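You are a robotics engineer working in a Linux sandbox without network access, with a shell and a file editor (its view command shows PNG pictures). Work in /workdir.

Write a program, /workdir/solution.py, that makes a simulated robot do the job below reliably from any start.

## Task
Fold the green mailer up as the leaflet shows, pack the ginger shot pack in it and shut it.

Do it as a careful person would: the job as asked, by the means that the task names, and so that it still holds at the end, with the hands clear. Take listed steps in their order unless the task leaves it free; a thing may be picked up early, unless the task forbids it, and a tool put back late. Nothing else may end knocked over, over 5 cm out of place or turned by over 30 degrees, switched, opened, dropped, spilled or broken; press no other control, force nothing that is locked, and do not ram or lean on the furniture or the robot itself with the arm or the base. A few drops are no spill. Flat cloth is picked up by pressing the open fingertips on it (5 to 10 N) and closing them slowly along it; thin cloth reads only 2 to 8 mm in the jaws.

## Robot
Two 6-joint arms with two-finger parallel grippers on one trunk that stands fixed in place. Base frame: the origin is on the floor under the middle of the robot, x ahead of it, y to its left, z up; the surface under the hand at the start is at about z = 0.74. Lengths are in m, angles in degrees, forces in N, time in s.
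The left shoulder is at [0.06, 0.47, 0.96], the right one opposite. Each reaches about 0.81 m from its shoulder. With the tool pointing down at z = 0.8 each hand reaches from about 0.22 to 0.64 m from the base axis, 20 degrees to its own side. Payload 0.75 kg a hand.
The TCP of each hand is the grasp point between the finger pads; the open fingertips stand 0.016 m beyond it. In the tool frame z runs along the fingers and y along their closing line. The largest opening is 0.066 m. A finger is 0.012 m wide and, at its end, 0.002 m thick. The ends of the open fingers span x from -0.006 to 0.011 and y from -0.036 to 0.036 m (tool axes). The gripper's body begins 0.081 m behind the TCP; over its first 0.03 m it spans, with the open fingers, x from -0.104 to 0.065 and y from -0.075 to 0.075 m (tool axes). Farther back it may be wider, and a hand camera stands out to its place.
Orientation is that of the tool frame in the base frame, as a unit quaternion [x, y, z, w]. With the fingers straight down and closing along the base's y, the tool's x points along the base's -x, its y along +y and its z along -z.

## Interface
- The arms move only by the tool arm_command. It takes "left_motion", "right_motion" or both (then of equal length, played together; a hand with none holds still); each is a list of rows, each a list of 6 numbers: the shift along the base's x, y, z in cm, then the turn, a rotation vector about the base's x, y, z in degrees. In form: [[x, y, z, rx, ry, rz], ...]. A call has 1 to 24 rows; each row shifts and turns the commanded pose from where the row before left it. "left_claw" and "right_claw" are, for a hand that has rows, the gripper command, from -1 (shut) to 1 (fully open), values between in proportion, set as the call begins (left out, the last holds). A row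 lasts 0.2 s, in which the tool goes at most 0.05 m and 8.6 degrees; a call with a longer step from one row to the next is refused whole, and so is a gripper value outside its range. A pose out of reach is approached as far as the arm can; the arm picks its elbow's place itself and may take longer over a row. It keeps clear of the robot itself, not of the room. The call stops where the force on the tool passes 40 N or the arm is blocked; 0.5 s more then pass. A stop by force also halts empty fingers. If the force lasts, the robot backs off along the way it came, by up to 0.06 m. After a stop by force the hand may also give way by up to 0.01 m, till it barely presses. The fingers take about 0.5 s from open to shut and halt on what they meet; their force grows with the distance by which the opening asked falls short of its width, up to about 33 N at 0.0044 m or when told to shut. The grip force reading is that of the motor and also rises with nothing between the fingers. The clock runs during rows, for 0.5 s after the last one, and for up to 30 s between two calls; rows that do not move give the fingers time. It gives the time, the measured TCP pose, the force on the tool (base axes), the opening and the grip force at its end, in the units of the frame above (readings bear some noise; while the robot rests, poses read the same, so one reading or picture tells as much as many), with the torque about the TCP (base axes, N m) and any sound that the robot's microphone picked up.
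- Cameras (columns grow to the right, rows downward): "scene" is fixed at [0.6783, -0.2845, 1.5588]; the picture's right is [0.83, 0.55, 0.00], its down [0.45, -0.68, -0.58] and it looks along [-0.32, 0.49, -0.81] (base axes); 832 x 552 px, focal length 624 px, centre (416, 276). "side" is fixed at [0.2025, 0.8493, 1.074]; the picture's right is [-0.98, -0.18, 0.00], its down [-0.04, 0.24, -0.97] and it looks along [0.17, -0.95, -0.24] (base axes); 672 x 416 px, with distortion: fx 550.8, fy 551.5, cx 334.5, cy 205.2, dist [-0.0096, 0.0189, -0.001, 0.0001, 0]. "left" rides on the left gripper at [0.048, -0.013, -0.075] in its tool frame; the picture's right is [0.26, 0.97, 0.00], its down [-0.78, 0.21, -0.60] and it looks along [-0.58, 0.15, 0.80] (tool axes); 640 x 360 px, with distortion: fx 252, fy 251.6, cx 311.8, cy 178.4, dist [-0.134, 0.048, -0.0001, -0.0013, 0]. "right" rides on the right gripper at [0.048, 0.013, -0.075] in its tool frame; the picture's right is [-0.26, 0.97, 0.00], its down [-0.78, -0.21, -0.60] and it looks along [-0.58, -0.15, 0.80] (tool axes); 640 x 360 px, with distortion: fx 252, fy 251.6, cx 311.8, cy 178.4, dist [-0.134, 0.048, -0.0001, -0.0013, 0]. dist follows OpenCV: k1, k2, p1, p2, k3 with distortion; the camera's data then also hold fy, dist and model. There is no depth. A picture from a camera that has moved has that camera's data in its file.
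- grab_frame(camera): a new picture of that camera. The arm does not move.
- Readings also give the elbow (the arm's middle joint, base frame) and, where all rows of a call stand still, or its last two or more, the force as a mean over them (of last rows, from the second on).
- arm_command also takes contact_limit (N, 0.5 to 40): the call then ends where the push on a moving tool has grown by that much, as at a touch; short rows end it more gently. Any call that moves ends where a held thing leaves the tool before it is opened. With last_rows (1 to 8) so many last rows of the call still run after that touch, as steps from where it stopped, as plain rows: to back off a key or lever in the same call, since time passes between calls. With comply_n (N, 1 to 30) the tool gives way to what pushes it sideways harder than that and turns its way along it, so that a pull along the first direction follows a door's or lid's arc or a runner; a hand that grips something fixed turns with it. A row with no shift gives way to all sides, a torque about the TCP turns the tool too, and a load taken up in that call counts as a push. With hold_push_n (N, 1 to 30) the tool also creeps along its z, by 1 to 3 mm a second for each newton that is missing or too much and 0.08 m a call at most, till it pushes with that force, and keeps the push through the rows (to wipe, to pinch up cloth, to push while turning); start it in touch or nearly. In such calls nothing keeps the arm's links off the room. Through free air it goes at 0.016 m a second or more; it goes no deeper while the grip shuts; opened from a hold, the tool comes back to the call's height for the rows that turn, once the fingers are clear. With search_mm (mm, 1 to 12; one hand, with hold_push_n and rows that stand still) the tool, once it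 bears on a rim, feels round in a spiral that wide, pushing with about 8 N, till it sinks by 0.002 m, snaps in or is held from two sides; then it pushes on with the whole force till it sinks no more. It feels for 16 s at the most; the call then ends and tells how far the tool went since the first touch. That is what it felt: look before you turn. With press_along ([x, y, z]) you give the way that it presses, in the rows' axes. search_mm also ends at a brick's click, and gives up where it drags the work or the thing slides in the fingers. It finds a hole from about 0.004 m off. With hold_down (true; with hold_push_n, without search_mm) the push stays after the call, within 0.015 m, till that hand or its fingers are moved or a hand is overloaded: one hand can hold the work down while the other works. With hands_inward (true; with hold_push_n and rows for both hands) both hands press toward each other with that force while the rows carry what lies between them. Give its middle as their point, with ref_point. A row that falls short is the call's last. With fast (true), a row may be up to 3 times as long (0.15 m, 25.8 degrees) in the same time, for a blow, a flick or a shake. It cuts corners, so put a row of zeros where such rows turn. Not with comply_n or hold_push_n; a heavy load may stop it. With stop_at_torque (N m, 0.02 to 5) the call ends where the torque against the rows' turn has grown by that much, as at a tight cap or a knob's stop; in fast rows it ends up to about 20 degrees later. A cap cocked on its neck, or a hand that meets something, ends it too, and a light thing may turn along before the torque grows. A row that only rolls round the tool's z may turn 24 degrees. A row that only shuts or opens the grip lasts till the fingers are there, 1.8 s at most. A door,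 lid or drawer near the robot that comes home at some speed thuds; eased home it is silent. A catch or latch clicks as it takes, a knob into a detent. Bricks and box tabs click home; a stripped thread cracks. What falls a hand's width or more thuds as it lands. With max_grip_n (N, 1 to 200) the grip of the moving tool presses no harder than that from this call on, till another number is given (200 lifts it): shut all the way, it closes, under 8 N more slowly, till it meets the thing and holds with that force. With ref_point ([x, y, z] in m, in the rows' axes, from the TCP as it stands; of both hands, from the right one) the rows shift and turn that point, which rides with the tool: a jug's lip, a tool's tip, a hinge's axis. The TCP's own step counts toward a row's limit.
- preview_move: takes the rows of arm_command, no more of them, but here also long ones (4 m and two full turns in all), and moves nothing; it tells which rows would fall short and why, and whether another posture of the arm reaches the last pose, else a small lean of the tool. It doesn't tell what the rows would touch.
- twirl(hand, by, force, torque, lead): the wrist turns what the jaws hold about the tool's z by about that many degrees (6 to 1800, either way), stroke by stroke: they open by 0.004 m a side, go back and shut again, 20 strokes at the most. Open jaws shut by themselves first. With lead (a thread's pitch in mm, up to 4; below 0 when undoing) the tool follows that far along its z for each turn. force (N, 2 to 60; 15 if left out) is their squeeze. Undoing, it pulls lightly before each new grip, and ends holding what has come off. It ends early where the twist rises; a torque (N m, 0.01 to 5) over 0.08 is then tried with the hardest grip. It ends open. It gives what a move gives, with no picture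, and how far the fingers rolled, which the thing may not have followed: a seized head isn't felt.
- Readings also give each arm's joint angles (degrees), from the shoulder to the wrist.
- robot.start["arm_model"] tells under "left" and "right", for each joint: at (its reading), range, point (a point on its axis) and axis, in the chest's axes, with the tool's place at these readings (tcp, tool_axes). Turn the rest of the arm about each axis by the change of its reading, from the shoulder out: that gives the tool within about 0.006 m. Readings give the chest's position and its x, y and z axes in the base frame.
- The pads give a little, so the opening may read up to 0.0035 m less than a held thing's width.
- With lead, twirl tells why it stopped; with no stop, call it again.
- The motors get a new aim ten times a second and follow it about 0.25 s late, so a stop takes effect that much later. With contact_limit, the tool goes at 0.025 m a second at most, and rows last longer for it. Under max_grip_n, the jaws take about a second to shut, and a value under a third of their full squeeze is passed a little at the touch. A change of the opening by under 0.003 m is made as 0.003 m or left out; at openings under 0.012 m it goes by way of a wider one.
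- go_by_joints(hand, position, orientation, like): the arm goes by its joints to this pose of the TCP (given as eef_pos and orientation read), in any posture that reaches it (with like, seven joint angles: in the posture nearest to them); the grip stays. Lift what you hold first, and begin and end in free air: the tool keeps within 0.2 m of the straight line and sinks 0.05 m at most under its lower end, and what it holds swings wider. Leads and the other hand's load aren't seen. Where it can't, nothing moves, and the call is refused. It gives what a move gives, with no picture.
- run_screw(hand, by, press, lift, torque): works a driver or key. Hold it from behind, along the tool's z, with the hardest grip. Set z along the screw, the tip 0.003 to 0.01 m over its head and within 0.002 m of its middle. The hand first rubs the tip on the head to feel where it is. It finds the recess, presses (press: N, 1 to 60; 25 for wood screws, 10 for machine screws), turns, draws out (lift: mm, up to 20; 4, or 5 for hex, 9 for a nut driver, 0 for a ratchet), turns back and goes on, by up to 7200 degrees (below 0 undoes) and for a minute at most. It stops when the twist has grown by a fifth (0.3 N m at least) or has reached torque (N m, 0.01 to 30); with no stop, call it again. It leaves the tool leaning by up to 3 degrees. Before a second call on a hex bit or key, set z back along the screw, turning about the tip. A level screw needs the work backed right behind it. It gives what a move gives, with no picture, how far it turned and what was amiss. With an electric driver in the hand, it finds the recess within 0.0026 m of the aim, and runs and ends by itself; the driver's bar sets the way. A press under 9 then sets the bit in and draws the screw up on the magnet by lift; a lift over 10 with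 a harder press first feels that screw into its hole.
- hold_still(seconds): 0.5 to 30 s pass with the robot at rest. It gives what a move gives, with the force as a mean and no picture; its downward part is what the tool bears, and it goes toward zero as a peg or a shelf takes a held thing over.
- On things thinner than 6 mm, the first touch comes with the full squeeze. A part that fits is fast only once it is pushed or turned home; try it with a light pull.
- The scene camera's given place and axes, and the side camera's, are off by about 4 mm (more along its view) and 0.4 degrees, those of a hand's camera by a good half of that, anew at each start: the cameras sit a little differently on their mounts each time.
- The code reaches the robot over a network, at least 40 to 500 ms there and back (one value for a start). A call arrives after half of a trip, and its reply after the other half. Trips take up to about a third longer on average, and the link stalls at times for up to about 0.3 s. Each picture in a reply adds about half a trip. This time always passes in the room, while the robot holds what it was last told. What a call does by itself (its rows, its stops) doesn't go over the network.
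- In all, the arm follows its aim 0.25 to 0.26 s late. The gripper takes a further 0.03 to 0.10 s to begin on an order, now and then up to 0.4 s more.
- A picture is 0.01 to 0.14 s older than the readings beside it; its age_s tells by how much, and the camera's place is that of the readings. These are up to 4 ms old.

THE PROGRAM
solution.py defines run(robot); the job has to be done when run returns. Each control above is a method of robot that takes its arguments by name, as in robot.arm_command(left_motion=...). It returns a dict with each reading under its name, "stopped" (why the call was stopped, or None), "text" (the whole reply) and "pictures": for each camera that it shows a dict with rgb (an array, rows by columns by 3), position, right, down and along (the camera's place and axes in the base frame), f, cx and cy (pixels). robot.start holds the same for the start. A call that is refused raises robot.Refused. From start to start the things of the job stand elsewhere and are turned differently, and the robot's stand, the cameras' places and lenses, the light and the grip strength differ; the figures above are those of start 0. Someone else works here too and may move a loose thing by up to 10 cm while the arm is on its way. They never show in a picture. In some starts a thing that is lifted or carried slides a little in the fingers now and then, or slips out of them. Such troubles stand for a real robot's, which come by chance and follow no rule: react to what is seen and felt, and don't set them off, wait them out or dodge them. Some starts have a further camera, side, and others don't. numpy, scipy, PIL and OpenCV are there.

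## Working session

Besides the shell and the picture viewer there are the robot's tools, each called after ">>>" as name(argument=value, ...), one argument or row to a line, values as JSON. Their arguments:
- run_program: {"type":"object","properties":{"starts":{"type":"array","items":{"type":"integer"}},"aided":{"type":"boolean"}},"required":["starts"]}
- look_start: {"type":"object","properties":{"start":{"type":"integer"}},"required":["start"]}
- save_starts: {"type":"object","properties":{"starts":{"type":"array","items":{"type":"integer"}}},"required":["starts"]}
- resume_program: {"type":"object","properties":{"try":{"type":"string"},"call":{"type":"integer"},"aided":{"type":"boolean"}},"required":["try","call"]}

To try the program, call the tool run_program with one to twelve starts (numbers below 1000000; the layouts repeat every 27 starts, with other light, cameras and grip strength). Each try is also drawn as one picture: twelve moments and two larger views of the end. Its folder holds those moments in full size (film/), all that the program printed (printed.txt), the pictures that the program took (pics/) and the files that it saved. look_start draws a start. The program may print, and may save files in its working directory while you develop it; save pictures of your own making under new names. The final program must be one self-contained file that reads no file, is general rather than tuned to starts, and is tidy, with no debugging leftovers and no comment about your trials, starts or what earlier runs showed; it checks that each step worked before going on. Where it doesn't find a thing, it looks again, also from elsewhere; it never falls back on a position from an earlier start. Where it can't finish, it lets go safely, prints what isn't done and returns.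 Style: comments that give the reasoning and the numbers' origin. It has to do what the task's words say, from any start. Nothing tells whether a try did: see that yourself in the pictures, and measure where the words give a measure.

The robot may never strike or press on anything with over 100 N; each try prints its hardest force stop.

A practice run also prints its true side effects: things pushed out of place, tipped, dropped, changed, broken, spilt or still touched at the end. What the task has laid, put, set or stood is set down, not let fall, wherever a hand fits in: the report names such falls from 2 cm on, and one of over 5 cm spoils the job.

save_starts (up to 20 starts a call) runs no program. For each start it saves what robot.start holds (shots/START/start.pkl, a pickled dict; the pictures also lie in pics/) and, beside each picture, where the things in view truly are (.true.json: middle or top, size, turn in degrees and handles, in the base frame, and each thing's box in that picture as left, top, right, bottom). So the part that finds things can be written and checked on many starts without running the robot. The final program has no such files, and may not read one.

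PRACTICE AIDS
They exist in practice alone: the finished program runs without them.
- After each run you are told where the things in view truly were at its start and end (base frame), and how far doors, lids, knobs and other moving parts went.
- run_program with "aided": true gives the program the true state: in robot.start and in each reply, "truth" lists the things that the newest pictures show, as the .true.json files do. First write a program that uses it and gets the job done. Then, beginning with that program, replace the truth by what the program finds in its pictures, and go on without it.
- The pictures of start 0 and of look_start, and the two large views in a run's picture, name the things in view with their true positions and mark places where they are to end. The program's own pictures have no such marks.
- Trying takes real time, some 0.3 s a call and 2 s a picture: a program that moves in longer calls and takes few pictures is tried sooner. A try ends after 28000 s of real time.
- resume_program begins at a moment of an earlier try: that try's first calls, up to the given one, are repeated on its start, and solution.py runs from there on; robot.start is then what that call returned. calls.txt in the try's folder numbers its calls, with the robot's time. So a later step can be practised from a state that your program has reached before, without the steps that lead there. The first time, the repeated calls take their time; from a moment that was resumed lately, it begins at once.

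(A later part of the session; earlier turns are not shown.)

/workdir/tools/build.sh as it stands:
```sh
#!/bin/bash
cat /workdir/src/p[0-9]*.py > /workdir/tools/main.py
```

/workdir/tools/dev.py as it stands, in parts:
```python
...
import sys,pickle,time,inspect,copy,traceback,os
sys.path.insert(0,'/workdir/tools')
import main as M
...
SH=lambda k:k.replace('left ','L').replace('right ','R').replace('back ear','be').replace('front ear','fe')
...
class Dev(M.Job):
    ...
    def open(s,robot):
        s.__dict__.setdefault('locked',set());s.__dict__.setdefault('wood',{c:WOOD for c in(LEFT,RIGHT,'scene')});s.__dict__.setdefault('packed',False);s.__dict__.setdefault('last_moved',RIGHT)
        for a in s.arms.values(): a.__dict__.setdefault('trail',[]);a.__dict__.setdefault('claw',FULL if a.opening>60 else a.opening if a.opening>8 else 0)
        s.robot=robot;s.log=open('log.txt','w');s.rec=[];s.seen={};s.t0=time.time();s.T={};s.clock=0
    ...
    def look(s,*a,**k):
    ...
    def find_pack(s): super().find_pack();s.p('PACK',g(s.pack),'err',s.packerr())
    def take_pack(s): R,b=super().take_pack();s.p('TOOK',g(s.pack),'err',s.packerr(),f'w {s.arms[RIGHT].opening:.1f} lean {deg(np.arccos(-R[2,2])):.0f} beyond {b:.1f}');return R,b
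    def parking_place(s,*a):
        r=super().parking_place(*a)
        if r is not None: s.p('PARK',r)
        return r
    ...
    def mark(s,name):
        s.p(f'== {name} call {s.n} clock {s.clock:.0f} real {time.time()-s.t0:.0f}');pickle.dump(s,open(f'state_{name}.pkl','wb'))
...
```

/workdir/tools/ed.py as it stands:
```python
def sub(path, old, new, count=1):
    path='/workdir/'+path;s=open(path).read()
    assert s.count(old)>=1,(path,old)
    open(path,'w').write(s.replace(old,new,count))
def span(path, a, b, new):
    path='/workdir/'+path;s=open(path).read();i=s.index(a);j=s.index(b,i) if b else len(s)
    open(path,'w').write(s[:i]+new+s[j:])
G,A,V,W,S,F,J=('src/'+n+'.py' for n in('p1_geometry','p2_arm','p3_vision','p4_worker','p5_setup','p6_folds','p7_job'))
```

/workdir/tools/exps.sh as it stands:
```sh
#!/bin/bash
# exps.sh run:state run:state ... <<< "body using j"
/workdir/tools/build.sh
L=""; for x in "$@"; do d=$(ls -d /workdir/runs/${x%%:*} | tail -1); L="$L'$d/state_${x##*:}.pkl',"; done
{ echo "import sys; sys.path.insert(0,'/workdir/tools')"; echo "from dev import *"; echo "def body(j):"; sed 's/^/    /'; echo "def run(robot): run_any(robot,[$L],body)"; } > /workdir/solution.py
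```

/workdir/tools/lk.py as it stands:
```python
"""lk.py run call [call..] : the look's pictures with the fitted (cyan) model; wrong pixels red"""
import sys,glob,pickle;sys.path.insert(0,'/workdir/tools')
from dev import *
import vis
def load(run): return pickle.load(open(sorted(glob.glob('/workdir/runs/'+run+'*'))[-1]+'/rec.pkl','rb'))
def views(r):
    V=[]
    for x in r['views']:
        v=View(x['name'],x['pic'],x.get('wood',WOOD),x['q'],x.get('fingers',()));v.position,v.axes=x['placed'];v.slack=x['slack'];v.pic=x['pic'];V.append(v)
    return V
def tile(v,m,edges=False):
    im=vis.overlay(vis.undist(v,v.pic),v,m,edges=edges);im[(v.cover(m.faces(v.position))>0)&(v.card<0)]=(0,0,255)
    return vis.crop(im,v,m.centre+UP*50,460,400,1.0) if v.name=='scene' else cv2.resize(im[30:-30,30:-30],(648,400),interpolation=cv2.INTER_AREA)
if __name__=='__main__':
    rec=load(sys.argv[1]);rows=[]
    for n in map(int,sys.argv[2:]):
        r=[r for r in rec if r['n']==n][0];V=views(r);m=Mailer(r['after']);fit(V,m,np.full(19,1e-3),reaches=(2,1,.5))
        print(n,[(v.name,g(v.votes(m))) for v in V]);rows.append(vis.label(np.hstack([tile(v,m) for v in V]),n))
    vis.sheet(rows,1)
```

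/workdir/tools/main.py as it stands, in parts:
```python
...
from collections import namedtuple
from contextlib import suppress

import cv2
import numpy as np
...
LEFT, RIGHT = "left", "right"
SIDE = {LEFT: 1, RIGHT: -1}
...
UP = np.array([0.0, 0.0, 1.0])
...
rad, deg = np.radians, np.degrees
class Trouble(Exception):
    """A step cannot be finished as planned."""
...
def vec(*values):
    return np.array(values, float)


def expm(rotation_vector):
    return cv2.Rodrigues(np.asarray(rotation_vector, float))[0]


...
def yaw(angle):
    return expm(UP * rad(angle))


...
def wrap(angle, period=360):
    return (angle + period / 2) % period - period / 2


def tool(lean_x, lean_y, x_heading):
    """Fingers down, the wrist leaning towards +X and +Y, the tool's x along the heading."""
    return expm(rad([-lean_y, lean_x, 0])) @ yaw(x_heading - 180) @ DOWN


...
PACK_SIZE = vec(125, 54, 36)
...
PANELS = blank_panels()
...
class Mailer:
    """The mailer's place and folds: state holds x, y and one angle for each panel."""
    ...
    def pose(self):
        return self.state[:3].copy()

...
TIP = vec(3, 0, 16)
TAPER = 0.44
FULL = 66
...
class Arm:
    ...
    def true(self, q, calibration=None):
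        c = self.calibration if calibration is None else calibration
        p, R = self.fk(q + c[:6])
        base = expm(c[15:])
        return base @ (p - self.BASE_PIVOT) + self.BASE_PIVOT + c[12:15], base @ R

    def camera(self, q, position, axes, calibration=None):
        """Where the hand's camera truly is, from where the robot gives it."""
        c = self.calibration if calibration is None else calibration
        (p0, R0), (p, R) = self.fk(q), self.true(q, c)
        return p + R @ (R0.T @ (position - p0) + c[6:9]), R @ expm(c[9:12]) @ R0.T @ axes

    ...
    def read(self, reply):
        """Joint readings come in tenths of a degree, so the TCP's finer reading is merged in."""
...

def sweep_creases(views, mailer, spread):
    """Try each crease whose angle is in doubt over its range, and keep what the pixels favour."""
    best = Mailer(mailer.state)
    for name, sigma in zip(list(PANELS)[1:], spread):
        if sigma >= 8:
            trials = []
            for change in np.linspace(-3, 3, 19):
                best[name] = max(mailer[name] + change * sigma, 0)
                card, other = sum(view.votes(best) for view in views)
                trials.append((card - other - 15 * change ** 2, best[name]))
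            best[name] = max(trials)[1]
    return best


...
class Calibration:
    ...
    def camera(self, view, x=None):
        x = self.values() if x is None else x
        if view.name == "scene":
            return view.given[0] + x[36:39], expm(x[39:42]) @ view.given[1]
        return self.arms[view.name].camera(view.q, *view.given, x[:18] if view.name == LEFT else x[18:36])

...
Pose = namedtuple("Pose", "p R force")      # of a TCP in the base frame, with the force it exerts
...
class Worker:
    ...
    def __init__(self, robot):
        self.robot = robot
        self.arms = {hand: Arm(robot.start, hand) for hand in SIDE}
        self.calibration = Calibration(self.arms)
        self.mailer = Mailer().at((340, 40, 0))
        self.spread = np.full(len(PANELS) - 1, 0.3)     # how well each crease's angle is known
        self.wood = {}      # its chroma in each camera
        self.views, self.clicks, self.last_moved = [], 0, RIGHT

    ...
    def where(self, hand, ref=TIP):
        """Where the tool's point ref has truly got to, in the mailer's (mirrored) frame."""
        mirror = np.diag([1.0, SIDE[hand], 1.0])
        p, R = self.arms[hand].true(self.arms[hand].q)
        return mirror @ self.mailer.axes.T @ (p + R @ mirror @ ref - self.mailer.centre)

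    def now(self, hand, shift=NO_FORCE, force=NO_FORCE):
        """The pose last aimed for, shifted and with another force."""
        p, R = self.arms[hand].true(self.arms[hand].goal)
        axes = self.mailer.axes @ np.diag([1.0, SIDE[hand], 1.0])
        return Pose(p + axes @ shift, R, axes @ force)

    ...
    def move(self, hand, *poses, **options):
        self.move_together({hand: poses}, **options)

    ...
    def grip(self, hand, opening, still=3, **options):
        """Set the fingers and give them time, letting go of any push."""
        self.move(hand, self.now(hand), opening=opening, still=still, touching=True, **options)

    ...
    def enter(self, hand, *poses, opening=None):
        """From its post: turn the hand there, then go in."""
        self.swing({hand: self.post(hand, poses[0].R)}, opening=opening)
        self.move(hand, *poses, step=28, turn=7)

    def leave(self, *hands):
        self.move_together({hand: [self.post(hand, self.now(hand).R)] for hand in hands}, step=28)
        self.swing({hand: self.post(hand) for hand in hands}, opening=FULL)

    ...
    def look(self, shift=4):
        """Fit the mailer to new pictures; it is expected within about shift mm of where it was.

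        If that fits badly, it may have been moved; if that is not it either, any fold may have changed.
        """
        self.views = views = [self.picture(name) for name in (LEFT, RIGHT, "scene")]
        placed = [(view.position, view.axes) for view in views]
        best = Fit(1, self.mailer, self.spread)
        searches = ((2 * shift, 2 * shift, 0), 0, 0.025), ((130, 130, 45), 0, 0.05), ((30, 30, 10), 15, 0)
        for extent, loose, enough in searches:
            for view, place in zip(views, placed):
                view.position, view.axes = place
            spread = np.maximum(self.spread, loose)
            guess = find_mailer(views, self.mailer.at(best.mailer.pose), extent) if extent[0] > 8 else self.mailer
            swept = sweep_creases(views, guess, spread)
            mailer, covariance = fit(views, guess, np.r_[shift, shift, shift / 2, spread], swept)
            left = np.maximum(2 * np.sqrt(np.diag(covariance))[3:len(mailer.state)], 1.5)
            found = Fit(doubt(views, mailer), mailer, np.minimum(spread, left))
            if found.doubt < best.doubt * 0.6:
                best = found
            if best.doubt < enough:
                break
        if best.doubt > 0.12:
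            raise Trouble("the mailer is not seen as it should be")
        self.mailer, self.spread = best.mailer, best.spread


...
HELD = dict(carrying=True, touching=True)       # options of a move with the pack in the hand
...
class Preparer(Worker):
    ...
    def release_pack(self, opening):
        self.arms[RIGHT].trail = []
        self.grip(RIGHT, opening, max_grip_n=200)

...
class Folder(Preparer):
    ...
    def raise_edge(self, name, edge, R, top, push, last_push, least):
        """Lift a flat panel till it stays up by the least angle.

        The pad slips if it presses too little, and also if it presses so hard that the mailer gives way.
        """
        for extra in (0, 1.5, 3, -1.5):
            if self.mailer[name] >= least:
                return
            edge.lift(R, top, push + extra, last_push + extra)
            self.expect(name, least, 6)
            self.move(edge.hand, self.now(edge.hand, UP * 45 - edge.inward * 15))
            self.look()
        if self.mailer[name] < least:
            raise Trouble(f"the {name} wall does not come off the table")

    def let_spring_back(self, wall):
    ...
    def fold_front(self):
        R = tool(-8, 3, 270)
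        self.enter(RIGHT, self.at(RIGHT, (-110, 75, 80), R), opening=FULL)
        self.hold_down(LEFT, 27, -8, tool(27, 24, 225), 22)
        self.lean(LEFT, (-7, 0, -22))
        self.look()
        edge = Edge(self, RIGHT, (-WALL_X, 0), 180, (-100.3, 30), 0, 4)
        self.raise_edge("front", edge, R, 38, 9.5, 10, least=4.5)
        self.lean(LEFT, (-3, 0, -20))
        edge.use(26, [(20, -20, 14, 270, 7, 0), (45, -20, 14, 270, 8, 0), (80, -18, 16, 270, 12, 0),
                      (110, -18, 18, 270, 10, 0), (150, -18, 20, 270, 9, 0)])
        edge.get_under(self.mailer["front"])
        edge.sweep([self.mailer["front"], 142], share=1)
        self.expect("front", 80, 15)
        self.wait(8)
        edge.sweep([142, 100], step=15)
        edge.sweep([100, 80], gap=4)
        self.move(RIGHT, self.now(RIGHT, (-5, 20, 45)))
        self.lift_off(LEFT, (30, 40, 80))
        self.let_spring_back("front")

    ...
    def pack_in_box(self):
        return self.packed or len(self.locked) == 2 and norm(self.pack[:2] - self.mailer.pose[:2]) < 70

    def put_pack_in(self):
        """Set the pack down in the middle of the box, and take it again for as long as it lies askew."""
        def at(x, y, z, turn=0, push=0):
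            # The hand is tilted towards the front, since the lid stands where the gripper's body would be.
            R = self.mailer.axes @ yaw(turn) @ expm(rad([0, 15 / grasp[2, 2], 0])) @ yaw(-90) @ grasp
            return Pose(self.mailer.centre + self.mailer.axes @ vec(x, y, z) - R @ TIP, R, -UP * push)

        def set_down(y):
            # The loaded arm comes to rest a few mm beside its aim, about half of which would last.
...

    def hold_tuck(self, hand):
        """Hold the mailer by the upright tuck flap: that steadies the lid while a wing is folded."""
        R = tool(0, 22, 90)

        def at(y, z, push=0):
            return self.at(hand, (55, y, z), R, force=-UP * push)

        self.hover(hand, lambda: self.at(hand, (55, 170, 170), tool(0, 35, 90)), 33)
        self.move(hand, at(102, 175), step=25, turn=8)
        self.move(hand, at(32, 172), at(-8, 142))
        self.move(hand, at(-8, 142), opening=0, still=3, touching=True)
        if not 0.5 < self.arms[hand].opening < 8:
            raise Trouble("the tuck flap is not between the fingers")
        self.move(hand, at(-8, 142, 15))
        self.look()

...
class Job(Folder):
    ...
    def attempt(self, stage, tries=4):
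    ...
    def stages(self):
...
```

>>> resume_program(
  try="084_start297",
  call=507,
  aided=true,
)

```text
start 297: the program ran to its end; ended at 1170 s after 155 calls; force stops 0; side effects: none; picture: runs/087_start297/film.png
truly, at the start (base frame, m): green mailer middle [0.283, 0.094, 0.741], turned -70.0 degrees; ginger shot pack middle [0.393, -0.127, 0.758], turned 5.0 degrees; green mailer inside top [0.287, 0.096, 0.743], turned -70.0 degrees; green mailer back wall middle [0.355, 0.121, 0.741], turned to -0.0 degrees (shut 90.0, open 0.0); green mailer left back ear middle [0.316, 0.221, 0.741], turned to 0.0 degrees (shut 90.0, open 0.0); green mailer left outer wall middle [0.244, 0.2, 0.741], turned to -0.0 degrees (shut 90.0, open 0.0); green mailer right front ear middle [0.25, -0.032, 0.741], turned to -0.0 degrees (shut 90.0, open 0.0); green mailer right wall top middle [0.332, -0.037, 0.741], turned to 0.0 degrees (shut 90.0, open 0.0); green mailer lid middle [0.425, 0.147, 0.741], turned to -0.0 degrees (shut 90.0, open 0.0); green mailer right inner wall middle [0.341, -0.062, 0.741], turned to 0.0 degrees (shut 90.0, open 0.0); green mailer right outer wall middle [0.322, -0.011, 0.741], turned to 0.0 degrees (shut 90.0, open 0.0); green mailer left wall top middle [0.234, 0.226, 0.741], turned to 0.0 degrees (shut 90.0, open 0.0); green mailer left lid wing middle [0.393, 0.236, 0.741], turned to 0.0 degrees (shut 90.0, open 0.0); green mailer front wall middle [0.211, 0.068, 0.741], turned to 0.0 degrees (shut 90.0, open 0.0); green mailer left inner wall middle [0.225, 0.251, 0.741], turned to 0.0 degrees (shut 90.0, open 0.0); green mailer left front ear middle [0.175, 0.169, 0.741], turned to -0.0 degrees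 (shut 90.0, open 0.0)
truly, at the end (base frame, m): green mailer middle [0.364, -0.009, 0.741], turned -96.0 degrees; ginger shot pack middle [0.366, -0.004, 0.761], turned 83.0 degrees; green mailer inside top [0.368, -0.009, 0.743], turned -96.0 degrees; kale wad middle [0.381, -0.25, 0.764], turned -85.0 degrees; green mailer right lid wing middle [0.372, -0.083, 0.83], turned to 102.2 degrees (shut 90.0, open 0.0); pineapple cube middle [0.31, -0.275, 0.764], turned -111.0 degrees; green mailer right wall top middle [0.355, -0.093, 0.79], turned to 82.8 degrees (shut 90.0, open 0.0); green mailer left lid wing middle [0.387, 0.063, 0.83], turned to 101.9 degrees (shut 90.0, open 0.0); kale wad middle [0.377, -0.307, 0.764], turned -98.0 degrees; green mailer left wall top middle [0.373, 0.076, 0.79], turned to 88.7 degrees (shut 90.0, open 0.0); green mailer right outer wall middle [0.355, -0.097, 0.766], turned to 89.4 degrees (shut 90.0, open 0.0); green mailer right back ear middle [0.385, -0.096, 0.764], turned to 89.4 degrees (shut 90.0, open 0.0); green mailer right inner wall middle [0.356, -0.089, 0.767], turned to 96.2 degrees (shut 90.0, open 0.0); green mailer right front ear middle [0.325, -0.09, 0.764], turned to 89.4 degrees (shut 90.0, open 0.0); green mailer left outer wall middle [0.374, 0.08, 0.766], turned to 89.4 degrees (shut 90.0, open 0.0); green mailer left front ear middle [0.344, 0.079, 0.764], turned to 89.4 degrees (shut 90.0, open 0.0)
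truly, parts that move: green mailer back wall turns from 90 (shut) to 0 (open) degrees: -0 at the start, -0 to 144.6 on the way, 90.1 at the end; green mailer left back ear turns from 90 (shut) to 0 (open) degrees: 0 at the start, -19.2 to 149.1 on the way, 89.4 at the end; green mailer left outer wall turns from 90 (shut) to 0 (open) degrees: -0 at the start, -0 to 90.6 on the way, 89.4 at the end; green mailer right front ear turns from 90 (shut) to 0 (open) degrees: -0 at the start, -13.5 to 149.2 on the way, 89.4 at the end; green mailer right wall top turns from 90 (shut) to 0 (open) degrees: 0 at the start, -0.2 to 98.9 on the way, 82.8 at the end; green mailer lid turns from 90 (shut) to 0 (open) degrees: -0 at the start, -2 to 61.5 on the way, 24.7 at the end; green mailer right inner wall turns from 90 (shut) to 0 (open) degrees: 0 at the start, 0 to 98.8 on the way, 96.2 at the end; green mailer right outer wall turns from 90 (shut) to 0 (open) degrees: 0 at the start, -0.1 to 90.6 on the way, 89.4 at the end
While shutting the lid: the left hand has not got to where it was sent.
While shutting the lid: the left hand has not got to where it was sent.
```

>>> resume_program(
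  try="084_start302",
  call=512,
  aided=true,
)

```text
start 302: the program ran to its end; ended at 1224 s after 152 calls; force stops 0; side effects: none; picture: runs/088_start302/film.png
truly, at the start (base frame, m): green mailer middle [0.391, -0.025, 0.741], turned -89.0 degrees; ginger shot pack middle [0.603, -0.212, 0.758], turned -118.0 degrees; green mailer inside top [0.395, -0.025, 0.743], turned -89.0 degrees; green mailer left front ear middle [0.314, 0.081, 0.741], turned to -0.0 degrees (shut 90.0, open 0.0); green mailer right inner wall middle [0.395, -0.191, 0.741], turned to 0.0 degrees (shut 90.0, open 0.0); green mailer left outer wall middle [0.389, 0.088, 0.741], turned to -0.0 degrees (shut 90.0, open 0.0); green mailer left wall top middle [0.388, 0.115, 0.741], turned to 0.0 degrees (shut 90.0, open 0.0); pineapple cube middle [0.41, -0.375, 0.764], turned -111.0 degrees; green mailer left inner wall middle [0.387, 0.142, 0.741], turned to 0.0 degrees (shut 90.0, open 0.0); green mailer right wall top middle [0.394, -0.165, 0.741], turned to 0.0 degrees (shut 90.0, open 0.0); green mailer right front ear middle [0.318, -0.134, 0.741], turned to -0.0 degrees (shut 90.0, open 0.0); green mailer right outer wall middle [0.394, -0.137, 0.741], turned to 0.0 degrees (shut 90.0, open 0.0); green mailer front wall middle [0.315, -0.026, 0.741], turned to 0.0 degrees (shut 90.0, open 0.0); kale wad middle [0.481, -0.35, 0.764], turned -85.0 degrees; green mailer left back ear middle [0.464, 0.084, 0.741], turned to 0.0 degrees (shut 90.0, open 0.0); pineapple cube middle [0.405, -0.435, 0.764], turned -97.0 degrees
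truly, at the end (base frame, m): green mailer middle [0.376, 0.0, 0.741], turned -102.0 degrees; ginger shot pack middle [0.374, -0.008, 0.761], turned -100.0 degrees; green mailer inside top [0.379, 0.0, 0.743], turned -102.0 degrees; green mailer right lid wing middle [0.374, -0.074, 0.829], turned to 102.5 degrees (shut 90.0, open 0.0); green mailer left lid wing middle [0.405, 0.07, 0.829], turned to 100.9 degrees (shut 90.0, open 0.0); green mailer right wall top middle [0.358, -0.083, 0.789], turned to 92.1 degrees (shut 90.0, open 0.0); green mailer left wall top middle [0.393, 0.084, 0.789], turned to 94.3 degrees (shut 90.0, open 0.0); green mailer left front ear middle [0.364, 0.09, 0.764], turned to 89.4 degrees (shut 90.0, open 0.0); green mailer right outer wall middle [0.357, -0.086, 0.766], turned to 89.4 degrees (shut 90.0, open 0.0); green mailer right back ear middle [0.387, -0.089, 0.764], turned to 89.4 degrees (shut 90.0, open 0.0); green mailer left outer wall middle [0.394, 0.087, 0.766], turned to 89.4 degrees (shut 90.0, open 0.0); green mailer right inner wall middle [0.359, -0.079, 0.766], turned to 87.0 degrees (shut 90.0, open 0.0); green mailer left inner wall middle [0.392, 0.08, 0.765], turned to 84.8 degrees (shut 90.0, open 0.0); green mailer right front ear middle [0.329, -0.077, 0.764], turned to 89.4 degrees (shut 90.0, open 0.0); green mailer left back ear middle [0.422, 0.078, 0.764], turned to 89.4 degrees (shut 90.0, open 0.0); green mailer tuck flap middle [0.363, 0.003, 0.879], turned to 70.3 degrees (shut 90.0, open 0.0)
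truly, parts that move: green mailer left front ear turns from 90 (shut) to 0 (open) degrees: -0 at the start, -10.6 to 142.6 on the way, 89.4 at the end; green mailer right inner wall turns from 90 (shut) to 0 (open) degrees: 0 at the start, 0 to 109.3 on the way, 87 at the end; green mailer left outer wall turns from 90 (shut) to 0 (open) degrees: -0 at the start, -0 to 90.6 on the way, 89.4 at the end; green mailer left wall top turns from 90 (shut) to 0 (open) degrees: 0 at the start, 0 to 99.8 on the way, 94.3 at the end; green mailer left inner wall turns from 90 (shut) to 0 (open) degrees: 0 at the start, 0 to 99.7 on the way, 84.8 at the end; green mailer right wall top turns from 90 (shut) to 0 (open) degrees: 0 at the start, -0.1 to 98.3 on the way, 92.1 at the end; green mailer right front ear turns from 90 (shut) to 0 (open) degrees: -0 at the start, -10.6 to 145.9 on the way, 89.4 at the end; green mailer right outer wall turns from 90 (shut) to 0 (open) degrees: 0 at the start, 0 to 90.5 on the way, 89.4 at the end
While shutting the lid: the left hand has not got to where it was sent.
While shutting the lid: the left hand has not got to where it was sent.
```

>>> resume_program(
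  try="084_start310",
  call=536,
  aided=true,
)

```text
start 310: the program ran to its end; ended at 1260 s after 155 calls; force stops 0; side effects: none; picture: runs/089_start310/film.png
truly, at the start (base frame, m): green mailer middle [0.339, 0.064, 0.741], turned -103.0 degrees; ginger shot pack middle [0.548, -0.167, 0.758], turned -60.0 degrees; green mailer inside top [0.343, 0.063, 0.743], turned -103.0 degrees; green mailer left wall top middle [0.37, 0.2, 0.741], turned to 0.0 degrees (shut 90.0, open 0.0); green mailer left inner wall middle [0.375, 0.227, 0.741], turned to 0.0 degrees (shut 90.0, open 0.0); green mailer left outer wall middle [0.364, 0.174, 0.741], turned to -0.0 degrees (shut 90.0, open 0.0); green mailer left front ear middle [0.289, 0.185, 0.741], turned to -0.0 degrees (shut 90.0, open 0.0); green mailer left back ear middle [0.436, 0.153, 0.741], turned to 0.0 degrees (shut 90.0, open 0.0); green mailer front wall middle [0.265, 0.08, 0.741], turned to 0.0 degrees (shut 90.0, open 0.0); green mailer back wall middle [0.414, 0.047, 0.741], turned to -0.0 degrees (shut 90.0, open 0.0); green mailer left lid wing middle [0.509, 0.123, 0.741], turned to 0.0 degrees (shut 90.0, open 0.0); green mailer right inner wall middle [0.303, -0.099, 0.741], turned to 0.0 degrees (shut 90.0, open 0.0); green mailer right wall top middle [0.309, -0.073, 0.741], turned to 0.0 degrees (shut 90.0, open 0.0); green mailer right outer wall middle [0.315, -0.046, 0.741], turned to 0.0 degrees (shut 90.0, open 0.0); green mailer right front ear middle [0.243, -0.025, 0.741], turned to -0.0 degrees (shut 90.0, open 0.0); green mailer lid middle [0.487, 0.031, 0.741], turned to -0.0 degrees (shut 90.0, open 0.0)
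truly, at the end (base frame, m): green mailer middle [0.357, -0.006, 0.741], turned -96.0 degrees; ginger shot pack middle [0.361, -0.001, 0.761], turned -96.0 degrees; green mailer inside top [0.361, -0.007, 0.743], turned -96.0 degrees; green mailer right lid wing middle [0.365, -0.081, 0.83], turned to 101.9 degrees (shut 90.0, open 0.0); green mailer left lid wing middle [0.379, 0.065, 0.83], turned to 101.5 degrees (shut 90.0, open 0.0); green mailer right wall top middle [0.349, -0.091, 0.789], turned to 90.4 degrees (shut 90.0, open 0.0); green mailer left wall top middle [0.365, 0.078, 0.789], turned to 91.2 degrees (shut 90.0, open 0.0); pineapple cube middle [0.36, -0.325, 0.764], turned -111.0 degrees; green mailer right outer wall middle [0.349, -0.095, 0.766], turned to 89.4 degrees (shut 90.0, open 0.0); kale wad middle [0.431, -0.3, 0.764], turned -85.0 degrees; green mailer left outer wall middle [0.366, 0.082, 0.766], turned to 89.4 degrees (shut 90.0, open 0.0); green mailer left front ear middle [0.336, 0.081, 0.764], turned to 89.4 degrees (shut 90.0, open 0.0); green mailer right inner wall middle [0.349, -0.088, 0.766], turned to 88.8 degrees (shut 90.0, open 0.0); green mailer right back ear middle [0.378, -0.094, 0.764], turned to 89.4 degrees (shut 90.0, open 0.0); green mailer right front ear middle [0.319, -0.088, 0.764], turned to 89.4 degrees (shut 90.0, open 0.0); green mailer left inner wall middle [0.365, 0.075, 0.766], turned to 87.9 degrees (shut 90.0, open 0.0)
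truly, parts that move: green mailer left wall top turns from 90 (shut) to 0 (open) degrees: 0 at the start, 0 to 99.3 on the way, 91.2 at the end; green mailer left inner wall turns from 90 (shut) to 0 (open) degrees: 0 at the start, 0 to 108.1 on the way, 87.9 at the end; green mailer left outer wall turns from 90 (shut) to 0 (open) degrees: -0 at the start, -0 to 90.6 on the way, 89.4 at the end; green mailer left front ear turns from 90 (shut) to 0 (open) degrees: -0 at the start, -9.4 to 145 on the way, 89.4 at the end; green mailer left back ear turns from 90 (shut) to 0 (open) degrees: 0 at the start, -23.8 to 147.6 on the way, 89.4 at the end; green mailer front wall turns from 90 (shut) to 0 (open) degrees: 0 at the start, 0 to 139 on the way, 89.8 at the end; green mailer back wall turns from 90 (shut) to 0 (open) degrees: -0 at the start, -0 to 146.4 on the way, 90.5 at the end; green mailer left lid wing turns from 90 (shut) to 0 (open) degrees: 0 at the start, -0.1 to 172 on the way, 101.5 at the end
While shutting the lid: the left hand has not got to where it was sent.
While shutting the lid: the left hand has not got to where it was sent.
```

>>> resume_program(
  try="084_start322",
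  call=532,
  aided=true,
)

```text
start 322: the program ran to its end; ended at 1281 s after 154 calls; force stops 0; side effects: none; picture: runs/090_start322/film.png
truly, at the start (base frame, m): green mailer middle [0.284, 0.126, 0.741], turned -80.0 degrees; ginger shot pack middle [0.513, -0.018, 0.758], turned 21.0 degrees; green mailer inside top [0.288, 0.127, 0.743], turned -80.0 degrees; green mailer left lid wing middle [0.418, 0.246, 0.741], turned to 0.0 degrees (shut 90.0, open 0.0); green mailer left back ear middle [0.339, 0.246, 0.741], turned to 0.0 degrees (shut 90.0, open 0.0); green mailer tuck flap middle [0.503, 0.166, 0.741], turned to 0.0 degrees (shut 90.0, open 0.0); green mailer lid middle [0.433, 0.154, 0.741], turned to -0.0 degrees (shut 90.0, open 0.0); green mailer right wall top middle [0.309, -0.011, 0.741], turned to 0.0 degrees (shut 90.0, open 0.0); green mailer back wall middle [0.36, 0.14, 0.741], turned to -0.0 degrees (shut 90.0, open 0.0); green mailer right inner wall middle [0.314, -0.038, 0.741], turned to 0.0 degrees (shut 90.0, open 0.0); green mailer left inner wall middle [0.254, 0.29, 0.741], turned to 0.0 degrees (shut 90.0, open 0.0); green mailer right outer wall middle [0.304, 0.016, 0.741], turned to 0.0 degrees (shut 90.0, open 0.0); green mailer left wall top middle [0.259, 0.264, 0.741], turned to 0.0 degrees (shut 90.0, open 0.0); green mailer right front ear middle [0.23, 0.007, 0.741], turned to -0.0 degrees (shut 90.0, open 0.0); green mailer left outer wall middle [0.264, 0.237, 0.741], turned to -0.0 degrees (shut 90.0, open 0.0); green mailer right back ear middle [0.378, 0.034, 0.741], turned to 0.0 degrees (shut 90.0, open 0.0)
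truly, at the end (base frame, m): green mailer middle [0.358, -0.006, 0.741], turned -103.0 degrees; ginger shot pack middle [0.356, -0.015, 0.761], turned 79.0 degrees; green mailer inside top [0.362, -0.007, 0.743], turned -103.0 degrees; pineapple cube middle [0.36, -0.225, 0.764], turned -111.0 degrees; green mailer right lid wing middle [0.357, -0.08, 0.829], turned to 103.4 degrees (shut 90.0, open 0.0); pineapple cube middle [0.355, -0.285, 0.764], turned -97.0 degrees; kale wad middle [0.431, -0.2, 0.764], turned -85.0 degrees; green mailer right wall top middle [0.34, -0.089, 0.789], turned to 93.3 degrees (shut 90.0, open 0.0); kale wad middle [0.427, -0.257, 0.764], turned -98.0 degrees; green mailer left lid wing middle [0.388, 0.063, 0.829], turned to 102.0 degrees (shut 90.0, open 0.0); green mailer left wall top middle [0.377, 0.077, 0.79], turned to 86.6 degrees (shut 90.0, open 0.0); small chopping board middle [0.395, -0.285, 0.746], turned -90.0 degrees; green mailer right outer wall middle [0.339, -0.092, 0.766], turned to 89.4 degrees (shut 90.0, open 0.0); green mailer right back ear middle [0.369, -0.095, 0.764], turned to 89.4 degrees (shut 90.0, open 0.0); green mailer left front ear middle [0.348, 0.084, 0.764], turned to 89.4 degrees (shut 90.0, open 0.0); green mailer right inner wall middle [0.341, -0.085, 0.765], turned to 85.8 degrees (shut 90.0, open 0.0)
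truly, parts that move: green mailer left lid wing turns from 90 (shut) to 0 (open) degrees: 0 at the start, 0 to 172 on the way, 102 at the end; green mailer left back ear turns from 90 (shut) to 0 (open) degrees: 0 at the start, -24.4 to 147.5 on the way, 89.4 at the end; green mailer tuck flap turns from 90 (shut) to 0 (open) degrees: 0 at the start, 0 to 118.7 on the way, 69.9 at the end; green mailer lid turns from 90 (shut) to 0 (open) degrees: -0 at the start, -1.5 to 60.7 on the way, 25.5 at the end; green mailer right wall top turns from 90 (shut) to 0 (open) degrees: 0 at the start, -0.2 to 99.1 on the way, 93.3 at the end; green mailer back wall turns from 90 (shut) to 0 (open) degrees: -0 at the start, -0 to 146.6 on the way, 90.4 at the end; green mailer right inner wall turns from 90 (shut) to 0 (open) degrees: 0 at the start, 0 to 108.3 on the way, 85.8 at the end; green mailer left inner wall turns from 90 (shut) to 0 (open) degrees: 0 at the start, 0 to 108.8 on the way, 92.5 at the end
While shutting the lid: the left hand has not got to where it was sent.
While shutting the lid: the left hand has not got to where it was sent.
```

```bash
cd /workdir; cp tools/final_085.py solution.py; for d in runs/087* runs/088* runs/089* runs/090*; do echo "== $d"; grep -E "OFFSET|SEEN|TROUBLE|pack\(" $d/log.txt | grep -v -E "take_pack|put_pack_in:" | sed -E 's/ [lr]\([^)]*\) e\(([^)]*)\) w[0-9/]*/ e(\1)/g' | cut -c1-130 | head -12; done; awk '/^== 11/{p=1} p' runs/087_start297/log.txt | head -16 | cut -c1-150
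```

```text
== runs/087_start297
OFFSET 6
  517 grip_pack:1098 e(1,0,-1) | -1,-2,0 pack(-96,-141,18,74,t0) inhand(4,1,4)
  522 set_down:1714 e(2,-0,4) | 0,-0,0 pack(-0,5,26,0,t11) inhand(2,1,9)
  523 release_pack:1199 e(2,0,1) | -2,0,0 pack(4,5,21,-1,t0) inhand(2,1,11)
SEEN 3.6,4.7,0.0 -0.3
  571 hold_tuck:1762 e(1,-1,-0) | 1,-0,-0 pack(4,5,21,-0,t0)
  581 squeeze_wing:1786 e(-4,-2,-1) | -1,-2,-0 Rwing=172 pack(3,6,21,-1,t0)
  587 fold_right_wing:1824 e(-1,1,3) | 3,-0,-1 tuck=104 pack(3,5,21,-1,t0)
TROUBLE 610 Trouble('the left hand has not got to where it was sent')
  614 back_off:1897 e(-4,-3,-0) | 2,-2,-2 lid=3 tuck=112 pack(1,6,21,-1,t0)
  638 shut_lid:1847 e(-0,1,-0) | -2,-1,-1 pack(1,5,21,-1,t0)
  643 shut_lid:1854 e(7,-1,16) | 1,-3,-1 lid=62 pack(2,6,20,-1,t0)
== runs/088_start302
OFFSET -8
  527 set_down:1714 e(2,-1,-1) | -0,-1,0 pack(1,-8,30,0,t16) inhand(2,-2,0)
  528 release_pack:1199 e(3,-1,-0) | -3,-1,0 pack(4,-8,21,0,t0) inhand(4,2,9)
SEEN 4.0,-8.8,0.0 -0.4
  547 hold_tuck:1762 e(2,-2,-1) | 3,-0,0 pack(4,-8,21,0,t0)
  588 release_tuck:1770 e(2,-1,0) | 2,-1,-1 pack(4,-8,21,1,t0)
  592 fold_right_wing:1824 e(1,2,1) | 4,1,-1 lid=2 tuck=112 pack(4,-8,21,0,t0)
  615 shut_lid:1854 e(9,-3,19) | 6,-3,-1 lid=59 pack(4,-8,20,1,t0)
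TROUBLE 615 Trouble('the left hand has not got to where it was sent')
  616 back_off:1897 e(1,-0,4) | 4,-1,-2 lid=51 tuck=114 pack(5,-8,21,0,t0)
  619 back_off:1897 e(-6,-3,1) | 8,-0,-5 lid=9 tuck=110 pack(3,-8,21,-0,t0)
  643 shut_lid:1847 e(0,1,-0) | -0,-1,-0 pack(3,-8,21,-0,t0)
== runs/089_start310
OFFSET 8
  546 grip_pack:1098 e(-2,0,-3) | -0,0,-0 pack(194,-177,18,90,t0) inhand(-1,-1,2)
  551 set_down:1714 e(-0,-1,-1) | -0,0,0 pack(-3,7,29,-0,t15) inhand(0,-0,1)
  552 release_pack:1199 e(1,-1,-1) | -6,0,0 pack(3,7,21,-0,t0) inhand(1,3,8)
SEEN 2.9,6.8,0.0 -1.4
  571 hold_tuck:1762 e(1,-2,0) | 1,-1,0 pack(3,6,21,-1,t0)
  616 fold_right_wing:1824 e(-0,2,2) | 3,-0,-1 lid=3 tuck=108 pack(3,7,21,-0,t0)
  619 release_wing:1791 e(1,-0,-2) | 4,-0,-1 lid=-0 Rwing=142 pack(4,7,21,-1,t0)
  639 shut_lid:1854 e(6,-1,17) | 1,-3,-1 lid=59 pack(4,6,20,-1,t0)
TROUBLE 639 Trouble('the left hand has not got to where it was sent')
  643 back_off:1897 e(-5,-2,0) | -0,-3,-2 lid=3 tuck=115 pack(3,7,21,-1,t0)
  672 shut_lid:1854 e(6,-2,17) | 1,-2,-1 lid=61 pack(3,6,20,-1,t0)
== runs/090_start322
OFFSET -11
  542 grip_pack:1098 e(-1,-1,-1) | -1,-1,0 pack(-80,-274,18,0,t0) inhand(0,1,4)
  546 set_down:1714 e(-0,-2,1) | -1,-1,0 pack(-2,-9,27,0,t15) inhand(1,1,5)
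  547 release_pack:1199 e(2,-2,-1) | -4,-1,0 pack(5,-9,21,0,t0) inhand(1,1,9)
  548 set_down:1716 e(-0,-3,-2) | -7,-1,-1 pack(5,-8,21,0,t0)
SEEN 5.0,-9.4,0.0 0.3
  580 release_tuck:1770 e(0,-1,-2) | -0,-1,-0 pack(5,-8,21,0,t0)
  605 squeeze_wing:1786 e(-4,-1,-1) | -1,-2,-1 Rwing=172 pack(5,-9,21,-1,t0)
  611 fold_right_wing:1824 e(0,1,5) | 2,-1,-0 lid=3 tuck=104 pack(5,-9,21,-0,t0)
  633 shut_lid:1854 e(3,1,5) | 6,-0,-4 back=92 lid=51 pack(-0,-10,21,2,t0)
TROUBLE 634 Trouble('the left hand has not got to where it was sent')
  638 back_off:1897 e(-7,-5,0) | 7,0,-7 back=89 lid=9 tuck=110 pack(-1,-10,21,2,t1)
== 11 call 596 clock 1055 real 194
  597 enter:901 r(-5,205,136) e(-1,-0,1) w0/22 | -1,-0,-0
. 598 enter:902 r(79,162,87) e(-1,2,-3) w0/22 | -1,-0,-0
. 599 enter:901 l(-16,205,133) e(-0,0,-2) w34/0 | -1,-0,-0
. 600 enter:902 l(45,160,191) e(-0,0,2) w34/0 | -1,-0,-0
L 603 shut_lid:1844 365,3,-1 err -0.9,-1.5,-0.3 doubt 0.031 Louter=93/89 Rtop=90/83 Rinner=89/96
. 604 shut_lid:1845 r(69,75,30) e(-1,-0,0) w0/22 | -1,-1,-0
. 605 shut_lid:1847 r(61,54,21) e(0,-1,2) w0/22 | -1,-1,-0
. 606 shut_lid:1848 l(47,-30,189) e(0,-0,-0) w34/0 | -2,-1,-0
  607 shut_lid:1849 l(44,-31,147) e(-2,-1,1) w34/1 | -1,-1,-0 tuck=102
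  608 shut_lid:1851 l(43,-31,142) e(-3,-1,0) w28/0 | -1,-1,-0 tuck=113
  609 shut_lid:1854 l(-19,-30,97) e(3,-0,7) w28/2 | 1,-2,-0 back=92 lid=48
  610 shut_lid:1854 l(-25,-32,77) e(5,-2,16) w30/10 | 1,-2,-0 lid=60 tuck=119
TROUBLE 610 Trouble('the left hand has not got to where it was sent')
  611 back_off:1897 l(-22,-31,94) e(1,-1,4) w29/4 | -0,-1,-0 lid=49 tuck=115
  STOP 612 back_off:1897 stopped in row 9 (left hand): the held thing left the tool; the commanded pose is now the measured one
```

```bash
cd /workdir; python3 - <<'E'
import sys; sys.path.insert(0,'/workdir/tools')
from ed import *
sub(V,'''def sweep_creases(views, mailer, spread):
    """Try each crease whose angle is in doubt over its range, and keep what the pixels favour."""
''','''def sweep_creases(views, mailer, spread, before):
    """Try each crease whose angle is in doubt over its range, and keep what the pixels favour.

    A fold may not have taken at all, so the range goes back to the angle seen before.
    """
''')
sub(V,'''            for change in np.linspace(-3, 3, 19):
''','''            for change in np.arange(3, min(-3, (before[name] - mailer[name]) / sigma) - 0.3, -1 / 3):
''')
sub(W,'''sweep_creases(views, guess, spread)
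''','''sweep_creases(views, guess, spread, self.last_seen)
''')
sub(W,'''        self.spread = np.full(len(PANELS) - 1, 0.3)     # how well each crease's angle is known
''','''        self.last_seen = Mailer()                       # without what has been expected of it since
        self.spread = np.full(len(PANELS) - 1, 0.3)     # how well each crease's angle is known
''')
sub(W,'''        self.mailer, self.spread = best.mailer, best.spread
''','''        self.mailer, self.spread, self.last_seen = best.mailer, best.spread, Mailer(best.mailer.state)
''')
sub(F,'''        self.raise_edge("front", edge, R, 38, 9.5, 10, least=4.5)
''','''        # At 6 degrees its edge is 5 mm up, twice a fingertip's thickness.
        self.raise_edge("front", edge, R, 38, 9.5, 10, least=6)
''')
sub(F,'''        if self.mailer[name] < least:
            raise Trouble(f"the {name} wall does not come off the table")
''','''        if self.mailer[name] < least * 0.75:
            raise Trouble(f"the {name} wall does not come off the table")
''')
a=open(F).read()
i=a.index('    def put_pack_in(self):');k=a.index('    def hold_tuck(self, hand):')
new='''    def in_box(self, x, y, z, turn=0, push=0, grasp=tool(0, 0, 0)):
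        """The right hand with its jaws across the pack, tilted to keep the gripper's body off the lid."""
        R = self.mailer.axes @ yaw(turn) @ expm(rad([0, 15 / grasp[2, 2], 0])) @ yaw(-90) @ grasp
        return Pose(self.mailer.centre + self.mailer.axes @ vec(x, y, z) - R @ TIP, R, -UP * push)

    def set_pack_down(self, y, grasp):
        at = partial(self.in_box, grasp=grasp)
        # The loaded arm comes to rest a few mm beside its aim, about half of which would last.
        y -= np.clip(-self.where(RIGHT)[1] - y, -5, 5) / 2
        self.move(RIGHT, at(-4, y, 40), at(-3, y, 31, push=3), step=4, touching=True)
        self.release_pack(61)
        self.move(RIGHT, at(-8, y, 48), at(-16, y, 90))

    def carry_pack_in(self):
        """The pack goes round the lid, and is only lifted as far as the wall needs: it may slip."""
        grasp, beyond = self.take_pack()
        at, outwards = partial(self.in_box, grasp=grasp), max(215 - self.where(RIGHT)[1], 0)
        self.move(RIGHT, self.now(RIGHT, UP * 22), step=8, **HELD)
        self.move(RIGHT, self.now(RIGHT, UP * 25), self.now(RIGHT, (0, outwards, 25)), at(-10, -215, 75),
                  at(-10, -170, 92), at(-10, beyond, 92), step=20, **HELD)
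        self.move(RIGHT, at(-9, beyond, 52), at(-5, beyond, 44), step=8, **HELD)
        self.set_pack_down(beyond, grasp)

    def see_pack_in_box(self):
        """Gives its x, y and turn from the middle of the box."""
        self.move(RIGHT, self.in_box(-20, -35, 100), opening=FULL)
        self.look()
        seen, shown = find_pack(self.views[1:2], self.mailer.pose[:2], (48, 64))
        if shown < 0.25:
            raise Trouble("the pack is not seen in the box")
        # It stands a card's thickness higher than on the table, and so seems 2.5 mm farther from the camera.
        x, y, _ = vec(*(seen - self.mailer.pose)[:2], 0) @ self.mailer.axes - (0, 2.5, 0)
        return x, y, wrap(seen[2] - self.mailer["base"] - 90, 180)

    def straighten_pack(self, x, y, turn):
        """Take the pack again where it lies in the box, and set it down square."""
        at, x = self.in_box, min(x, 1)      # farther back the hand would push the lid
        self.move(RIGHT, at(x - 16, y, 90, turn), at(x - 6, y, 48, turn), at(x, y, 31, turn), step=8, touching=True)
        self.grip(RIGHT, 0, still=8, max_grip_n=10)
        if abs(self.arms[RIGHT].opening - PACK_SIZE[1]) > 6:
            raise Trouble("the pack is not between the fingers")
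        middle = -self.where(RIGHT)[1] - y
        self.move(RIGHT, at(x, y, 42, turn), at(-4, middle, 42), step=4, touching=True)
        self.set_pack_down(middle, tool(0, 0, 0))

    def widen_gap(self, hand, x, gap):
        """Open the fingers between a side wall and the pack's end till those are so far apart.

        One finger bears on the wall and the other on the pack, so the light box need not be held.
        """
        def at(y, z):
            return self.at(hand, (x, y, z), tool(-12, 0, 0))

        self.enter(hand, at(100, 90), at(74, 70), opening=0)
        self.move(hand, at(74, 48), step=8)
        self.move(hand, at(73, 35), step=3, touching=True)
        # The shut fingers are 5 mm thick at their ends, and thicker at the tops of wall (50) and pack (39).
        z = self.where(hand)[2]
        self.grip(hand, max(gap - 5 - TAPER * (50 - z) - TAPER * (39 - z), 3), still=4)
        self.move(hand, at(72, 50), step=5, touching=True)
        self.move(hand, at(74, 70), at(100, 90))
        self.leave(hand)

    def put_pack_in(self):
        """Set the pack down in the box, and see to it that it lies in the middle.

        The lid's wings will come down 4.5 mm from its ends, the tuck flap 20 mm before it.
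        """
        beside = partial(self.in_box, -16, -150, 100)
        gaps = {hand: 17.3 for hand in SIDE}        # half of what the pack leaves free between the side walls
        widened = None
        if self.pack_in_box():
            self.enter(RIGHT, beside(), opening=FULL)
        else:
            self.carry_pack_in()
        for leeway in (2.5, 3, 3, 3.5):
            x, y, turn = self.see_pack_in_box()
            room_in_front = x - 1.1 * abs(turn) > -14
            self.packed = room_in_front and abs(y) + 0.25 * abs(turn) < leeway
            if self.packed:
                break
            # Beyond x = 3 the back finger would land on the pack, and tip it.
            if x < 3 and (abs(turn) > 6 or not room_in_front):
                self.straighten_pack(x, y, turn)
                continue
            if widened:
                gaps[widened] += np.clip(y * SIDE[widened], -4, 4)
            widened = LEFT if y > 0 else RIGHT
            self.move(RIGHT, beside())
            self.leave(RIGHT)
            self.widen_gap(widened, min(x, 5), gaps[widened])
            self.enter(RIGHT, beside(), opening=FULL)
        self.move(RIGHT, beside())

'''
open(F,'w').write(a[:i]+new+a[k:])
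sub(G,'from contextlib import suppress\n','from contextlib import suppress\nfrom functools import partial\n')
sub('/workdir/tools/dev.py',"s.__dict__.setdefault('packed',False);","s.__dict__.setdefault('packed',False);s.__dict__.setdefault('last_seen',Mailer(s.mailer.state));")
sub('/workdir/tools/dev.py',"    def parking_place(s,*a):","""    def see_pack_in_box(s):
        r=super().see_pack_in_box();t=s.T.get('ginger shot pack')
        s.p('SEEN',s.n,f1(r),'true',f1(np.r_[((np.array(t['centre'])*1000-s.true.centre)@s.true.axes)[:2],wrap(t['yaw']-s.true['base']-90,180)]) if t else '');return r
    def parking_place(s,*a):""")
E
tools/build.sh; cat > tools/sw_test.py <<'E'
"""offline: new look against the recorded one; and with the fold not made"""
import sys,glob,pickle;sys.path.insert(0,'/workdir/tools')
from lk import *
from multiprocessing import Pool
class Off(M.Worker):
    def __init__(s,r,before,last,spread): s.V={v.name:v for v in views(r)};s.mailer=Mailer(before);s.spread=spread.copy();s.last_seen=Mailer(last)
    def picture(s,n): return s.V[n]
N=list(PANELS)[1:]
def one(d):
    rec=pickle.load(open(d+'/rec.pkl','rb'));out=[];n=0;miss=0
    for p,r in zip(rec,rec[1:]):
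        wide=[i for i in range(16) if r['spread'][i]>=8 and r['before'][3+i]-p['after'][3+i]>3*r['spread'][i]]
        if not wide: continue
        n+=1;w=Off(r,r['before'],p['after'],r['spread'])
        try: w.look(**r['k'])
        except Trouble: out.append(f'{d[-3:]} {r["n"]} TROUBLE');continue
        dd=w.mailer.state-r['after']
        if np.abs(dd).max()>2: out.append(f'{d[-3:]} {r["n"]} {r["tag"]} changed '+' '.join(f'{SH(N[i])} old {r["after"][3+i]:.0f} new {w.mailer.state[3+i]:.0f} true {r["true"][3+i]:.0f}' for i in range(16) if abs(dd[3+i])>2))
        if d[-1] in '25':   # the same expectation, but the pictures from before the fold
            st=p['after'].copy();sp=p['spread'].copy()
            for i in wide: st[3+i]=r['before'][3+i];sp[i]=r['spread'][i]
            w=Off(p,st,p['after'],sp)
            try: w.look()
            except Trouble: out.append(f'{d[-3:]} unmade {r["tag"]} trouble');continue
            bad=[f'{SH(N[i])}={w.mailer.state[3+i]:.0f}/{p["true"][3+i]:.0f}' for i in wide if abs(w.mailer.state[3+i]-p['true'][3+i])>8]
            miss+=1
            if bad: out.append(f'{d[-3:]} unmade {p["tag"]} '+' '.join(bad))
    return out,n,miss
if __name__=='__main__':
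    R=Pool(2).map(one,sorted(glob.glob('/workdir/runs/08[34]_*')))
    for o,_,_ in R: [print(x) for x in o]
    print(sum(r[1] for r in R),'looks',sum(r[2] for r in R),'unmade tests')
E
OMP_NUM_THREADS=1 timeout 570 python3 tools/sw_test.py | cut -c1-140 | tail -50
```

```text
172 unmade fold_ears:1498 Lfe=83/-1
172 unmade again:1639 Rtop=59/1 Rinner=85/1
172 unmade again:1639 Ltop=60/1 Linner=85/1
235 unmade again:1639 Rtop=61/1 Rinner=91/1
235 unmade again:1639 Ltop=69/1 Linner=110/1
245 unmade fold_ears:1498 Lbe=136/-11
245 unmade again:1639 Rtop=59/1 Rinner=85/1
245 unmade again:1639 Ltop=61/0 Linner=85/-0
252 unmade again:1639 Rtop=67/23 Rinner=111/6
252 unmade again:1639 Ltop=63/1 Linner=94/1
302 unmade again:1643 Ltop=60/1 Linner=85/1
305 unmade fold_ears:1502 Lfe=83/-1
305 unmade again:1643 Rtop=59/1 Rinner=83/1
305 unmade again:1643 Ltop=60/1 Linner=85/1
322 unmade fold_ears:1502 Rbe=134/-10
322 unmade again:1643 Rtop=60/1 Rinner=85/1
322 unmade again:1643 Ltop=64/1 Linner=90/1
220 looks 62 unmade testsTraceback (most recent call last):
  File "<stdin>", line 132, in <module>
  File "/workdir/tools/ed.py", line 2, in sub
    path='/workdir/'+path;s=open(path).read()
                            ~~~~^^^^^^
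FileNotFoundError: [Errno 2] No such file or directory: '/workdir//workdir/tools/dev.py'
```

```bash
cd /workdir; python3 - <<'E'
import sys; sys.path.insert(0,'/workdir/tools')
from ed import *
sub('tools/dev.py',"s.__dict__.setdefault('packed',False);","s.__dict__.setdefault('packed',False);s.__dict__.setdefault('last_seen',Mailer(s.mailer.state));")
sub('tools/dev.py',"    def parking_place(s,*a):","""    def see_pack_in_box(s):
        r=super().see_pack_in_box();t=s.T.get('ginger shot pack')
        s.p('SEEN',s.n,f1(r),'true',f1(np.r_[((np.array(t['centre'])*1000-s.true.centre)@s.true.axes)[:2],wrap(t['yaw']-s.true['base']-90,180)]) if t else '');return r
    def parking_place(s,*a):""")
E
grep -n partial src/p1_geometry.py; tools/exps.sh 084_start297:8 084_start302:8 084_start310:8 084_start322:8 <<'E'
off={507:5,512:-4,536:8,532:-10}[j.n];j.p('OFFSET',off)
j.look(shift=8)
tp=Dev.take_pack
def take(s):
    R,b=tp(s);return R,b+off
Dev.take_pack=take
j.mark(8);j.attempt(j.stages()[8],tries=1);j.mark('end')
E
```

```text
16:from functools import partial
```

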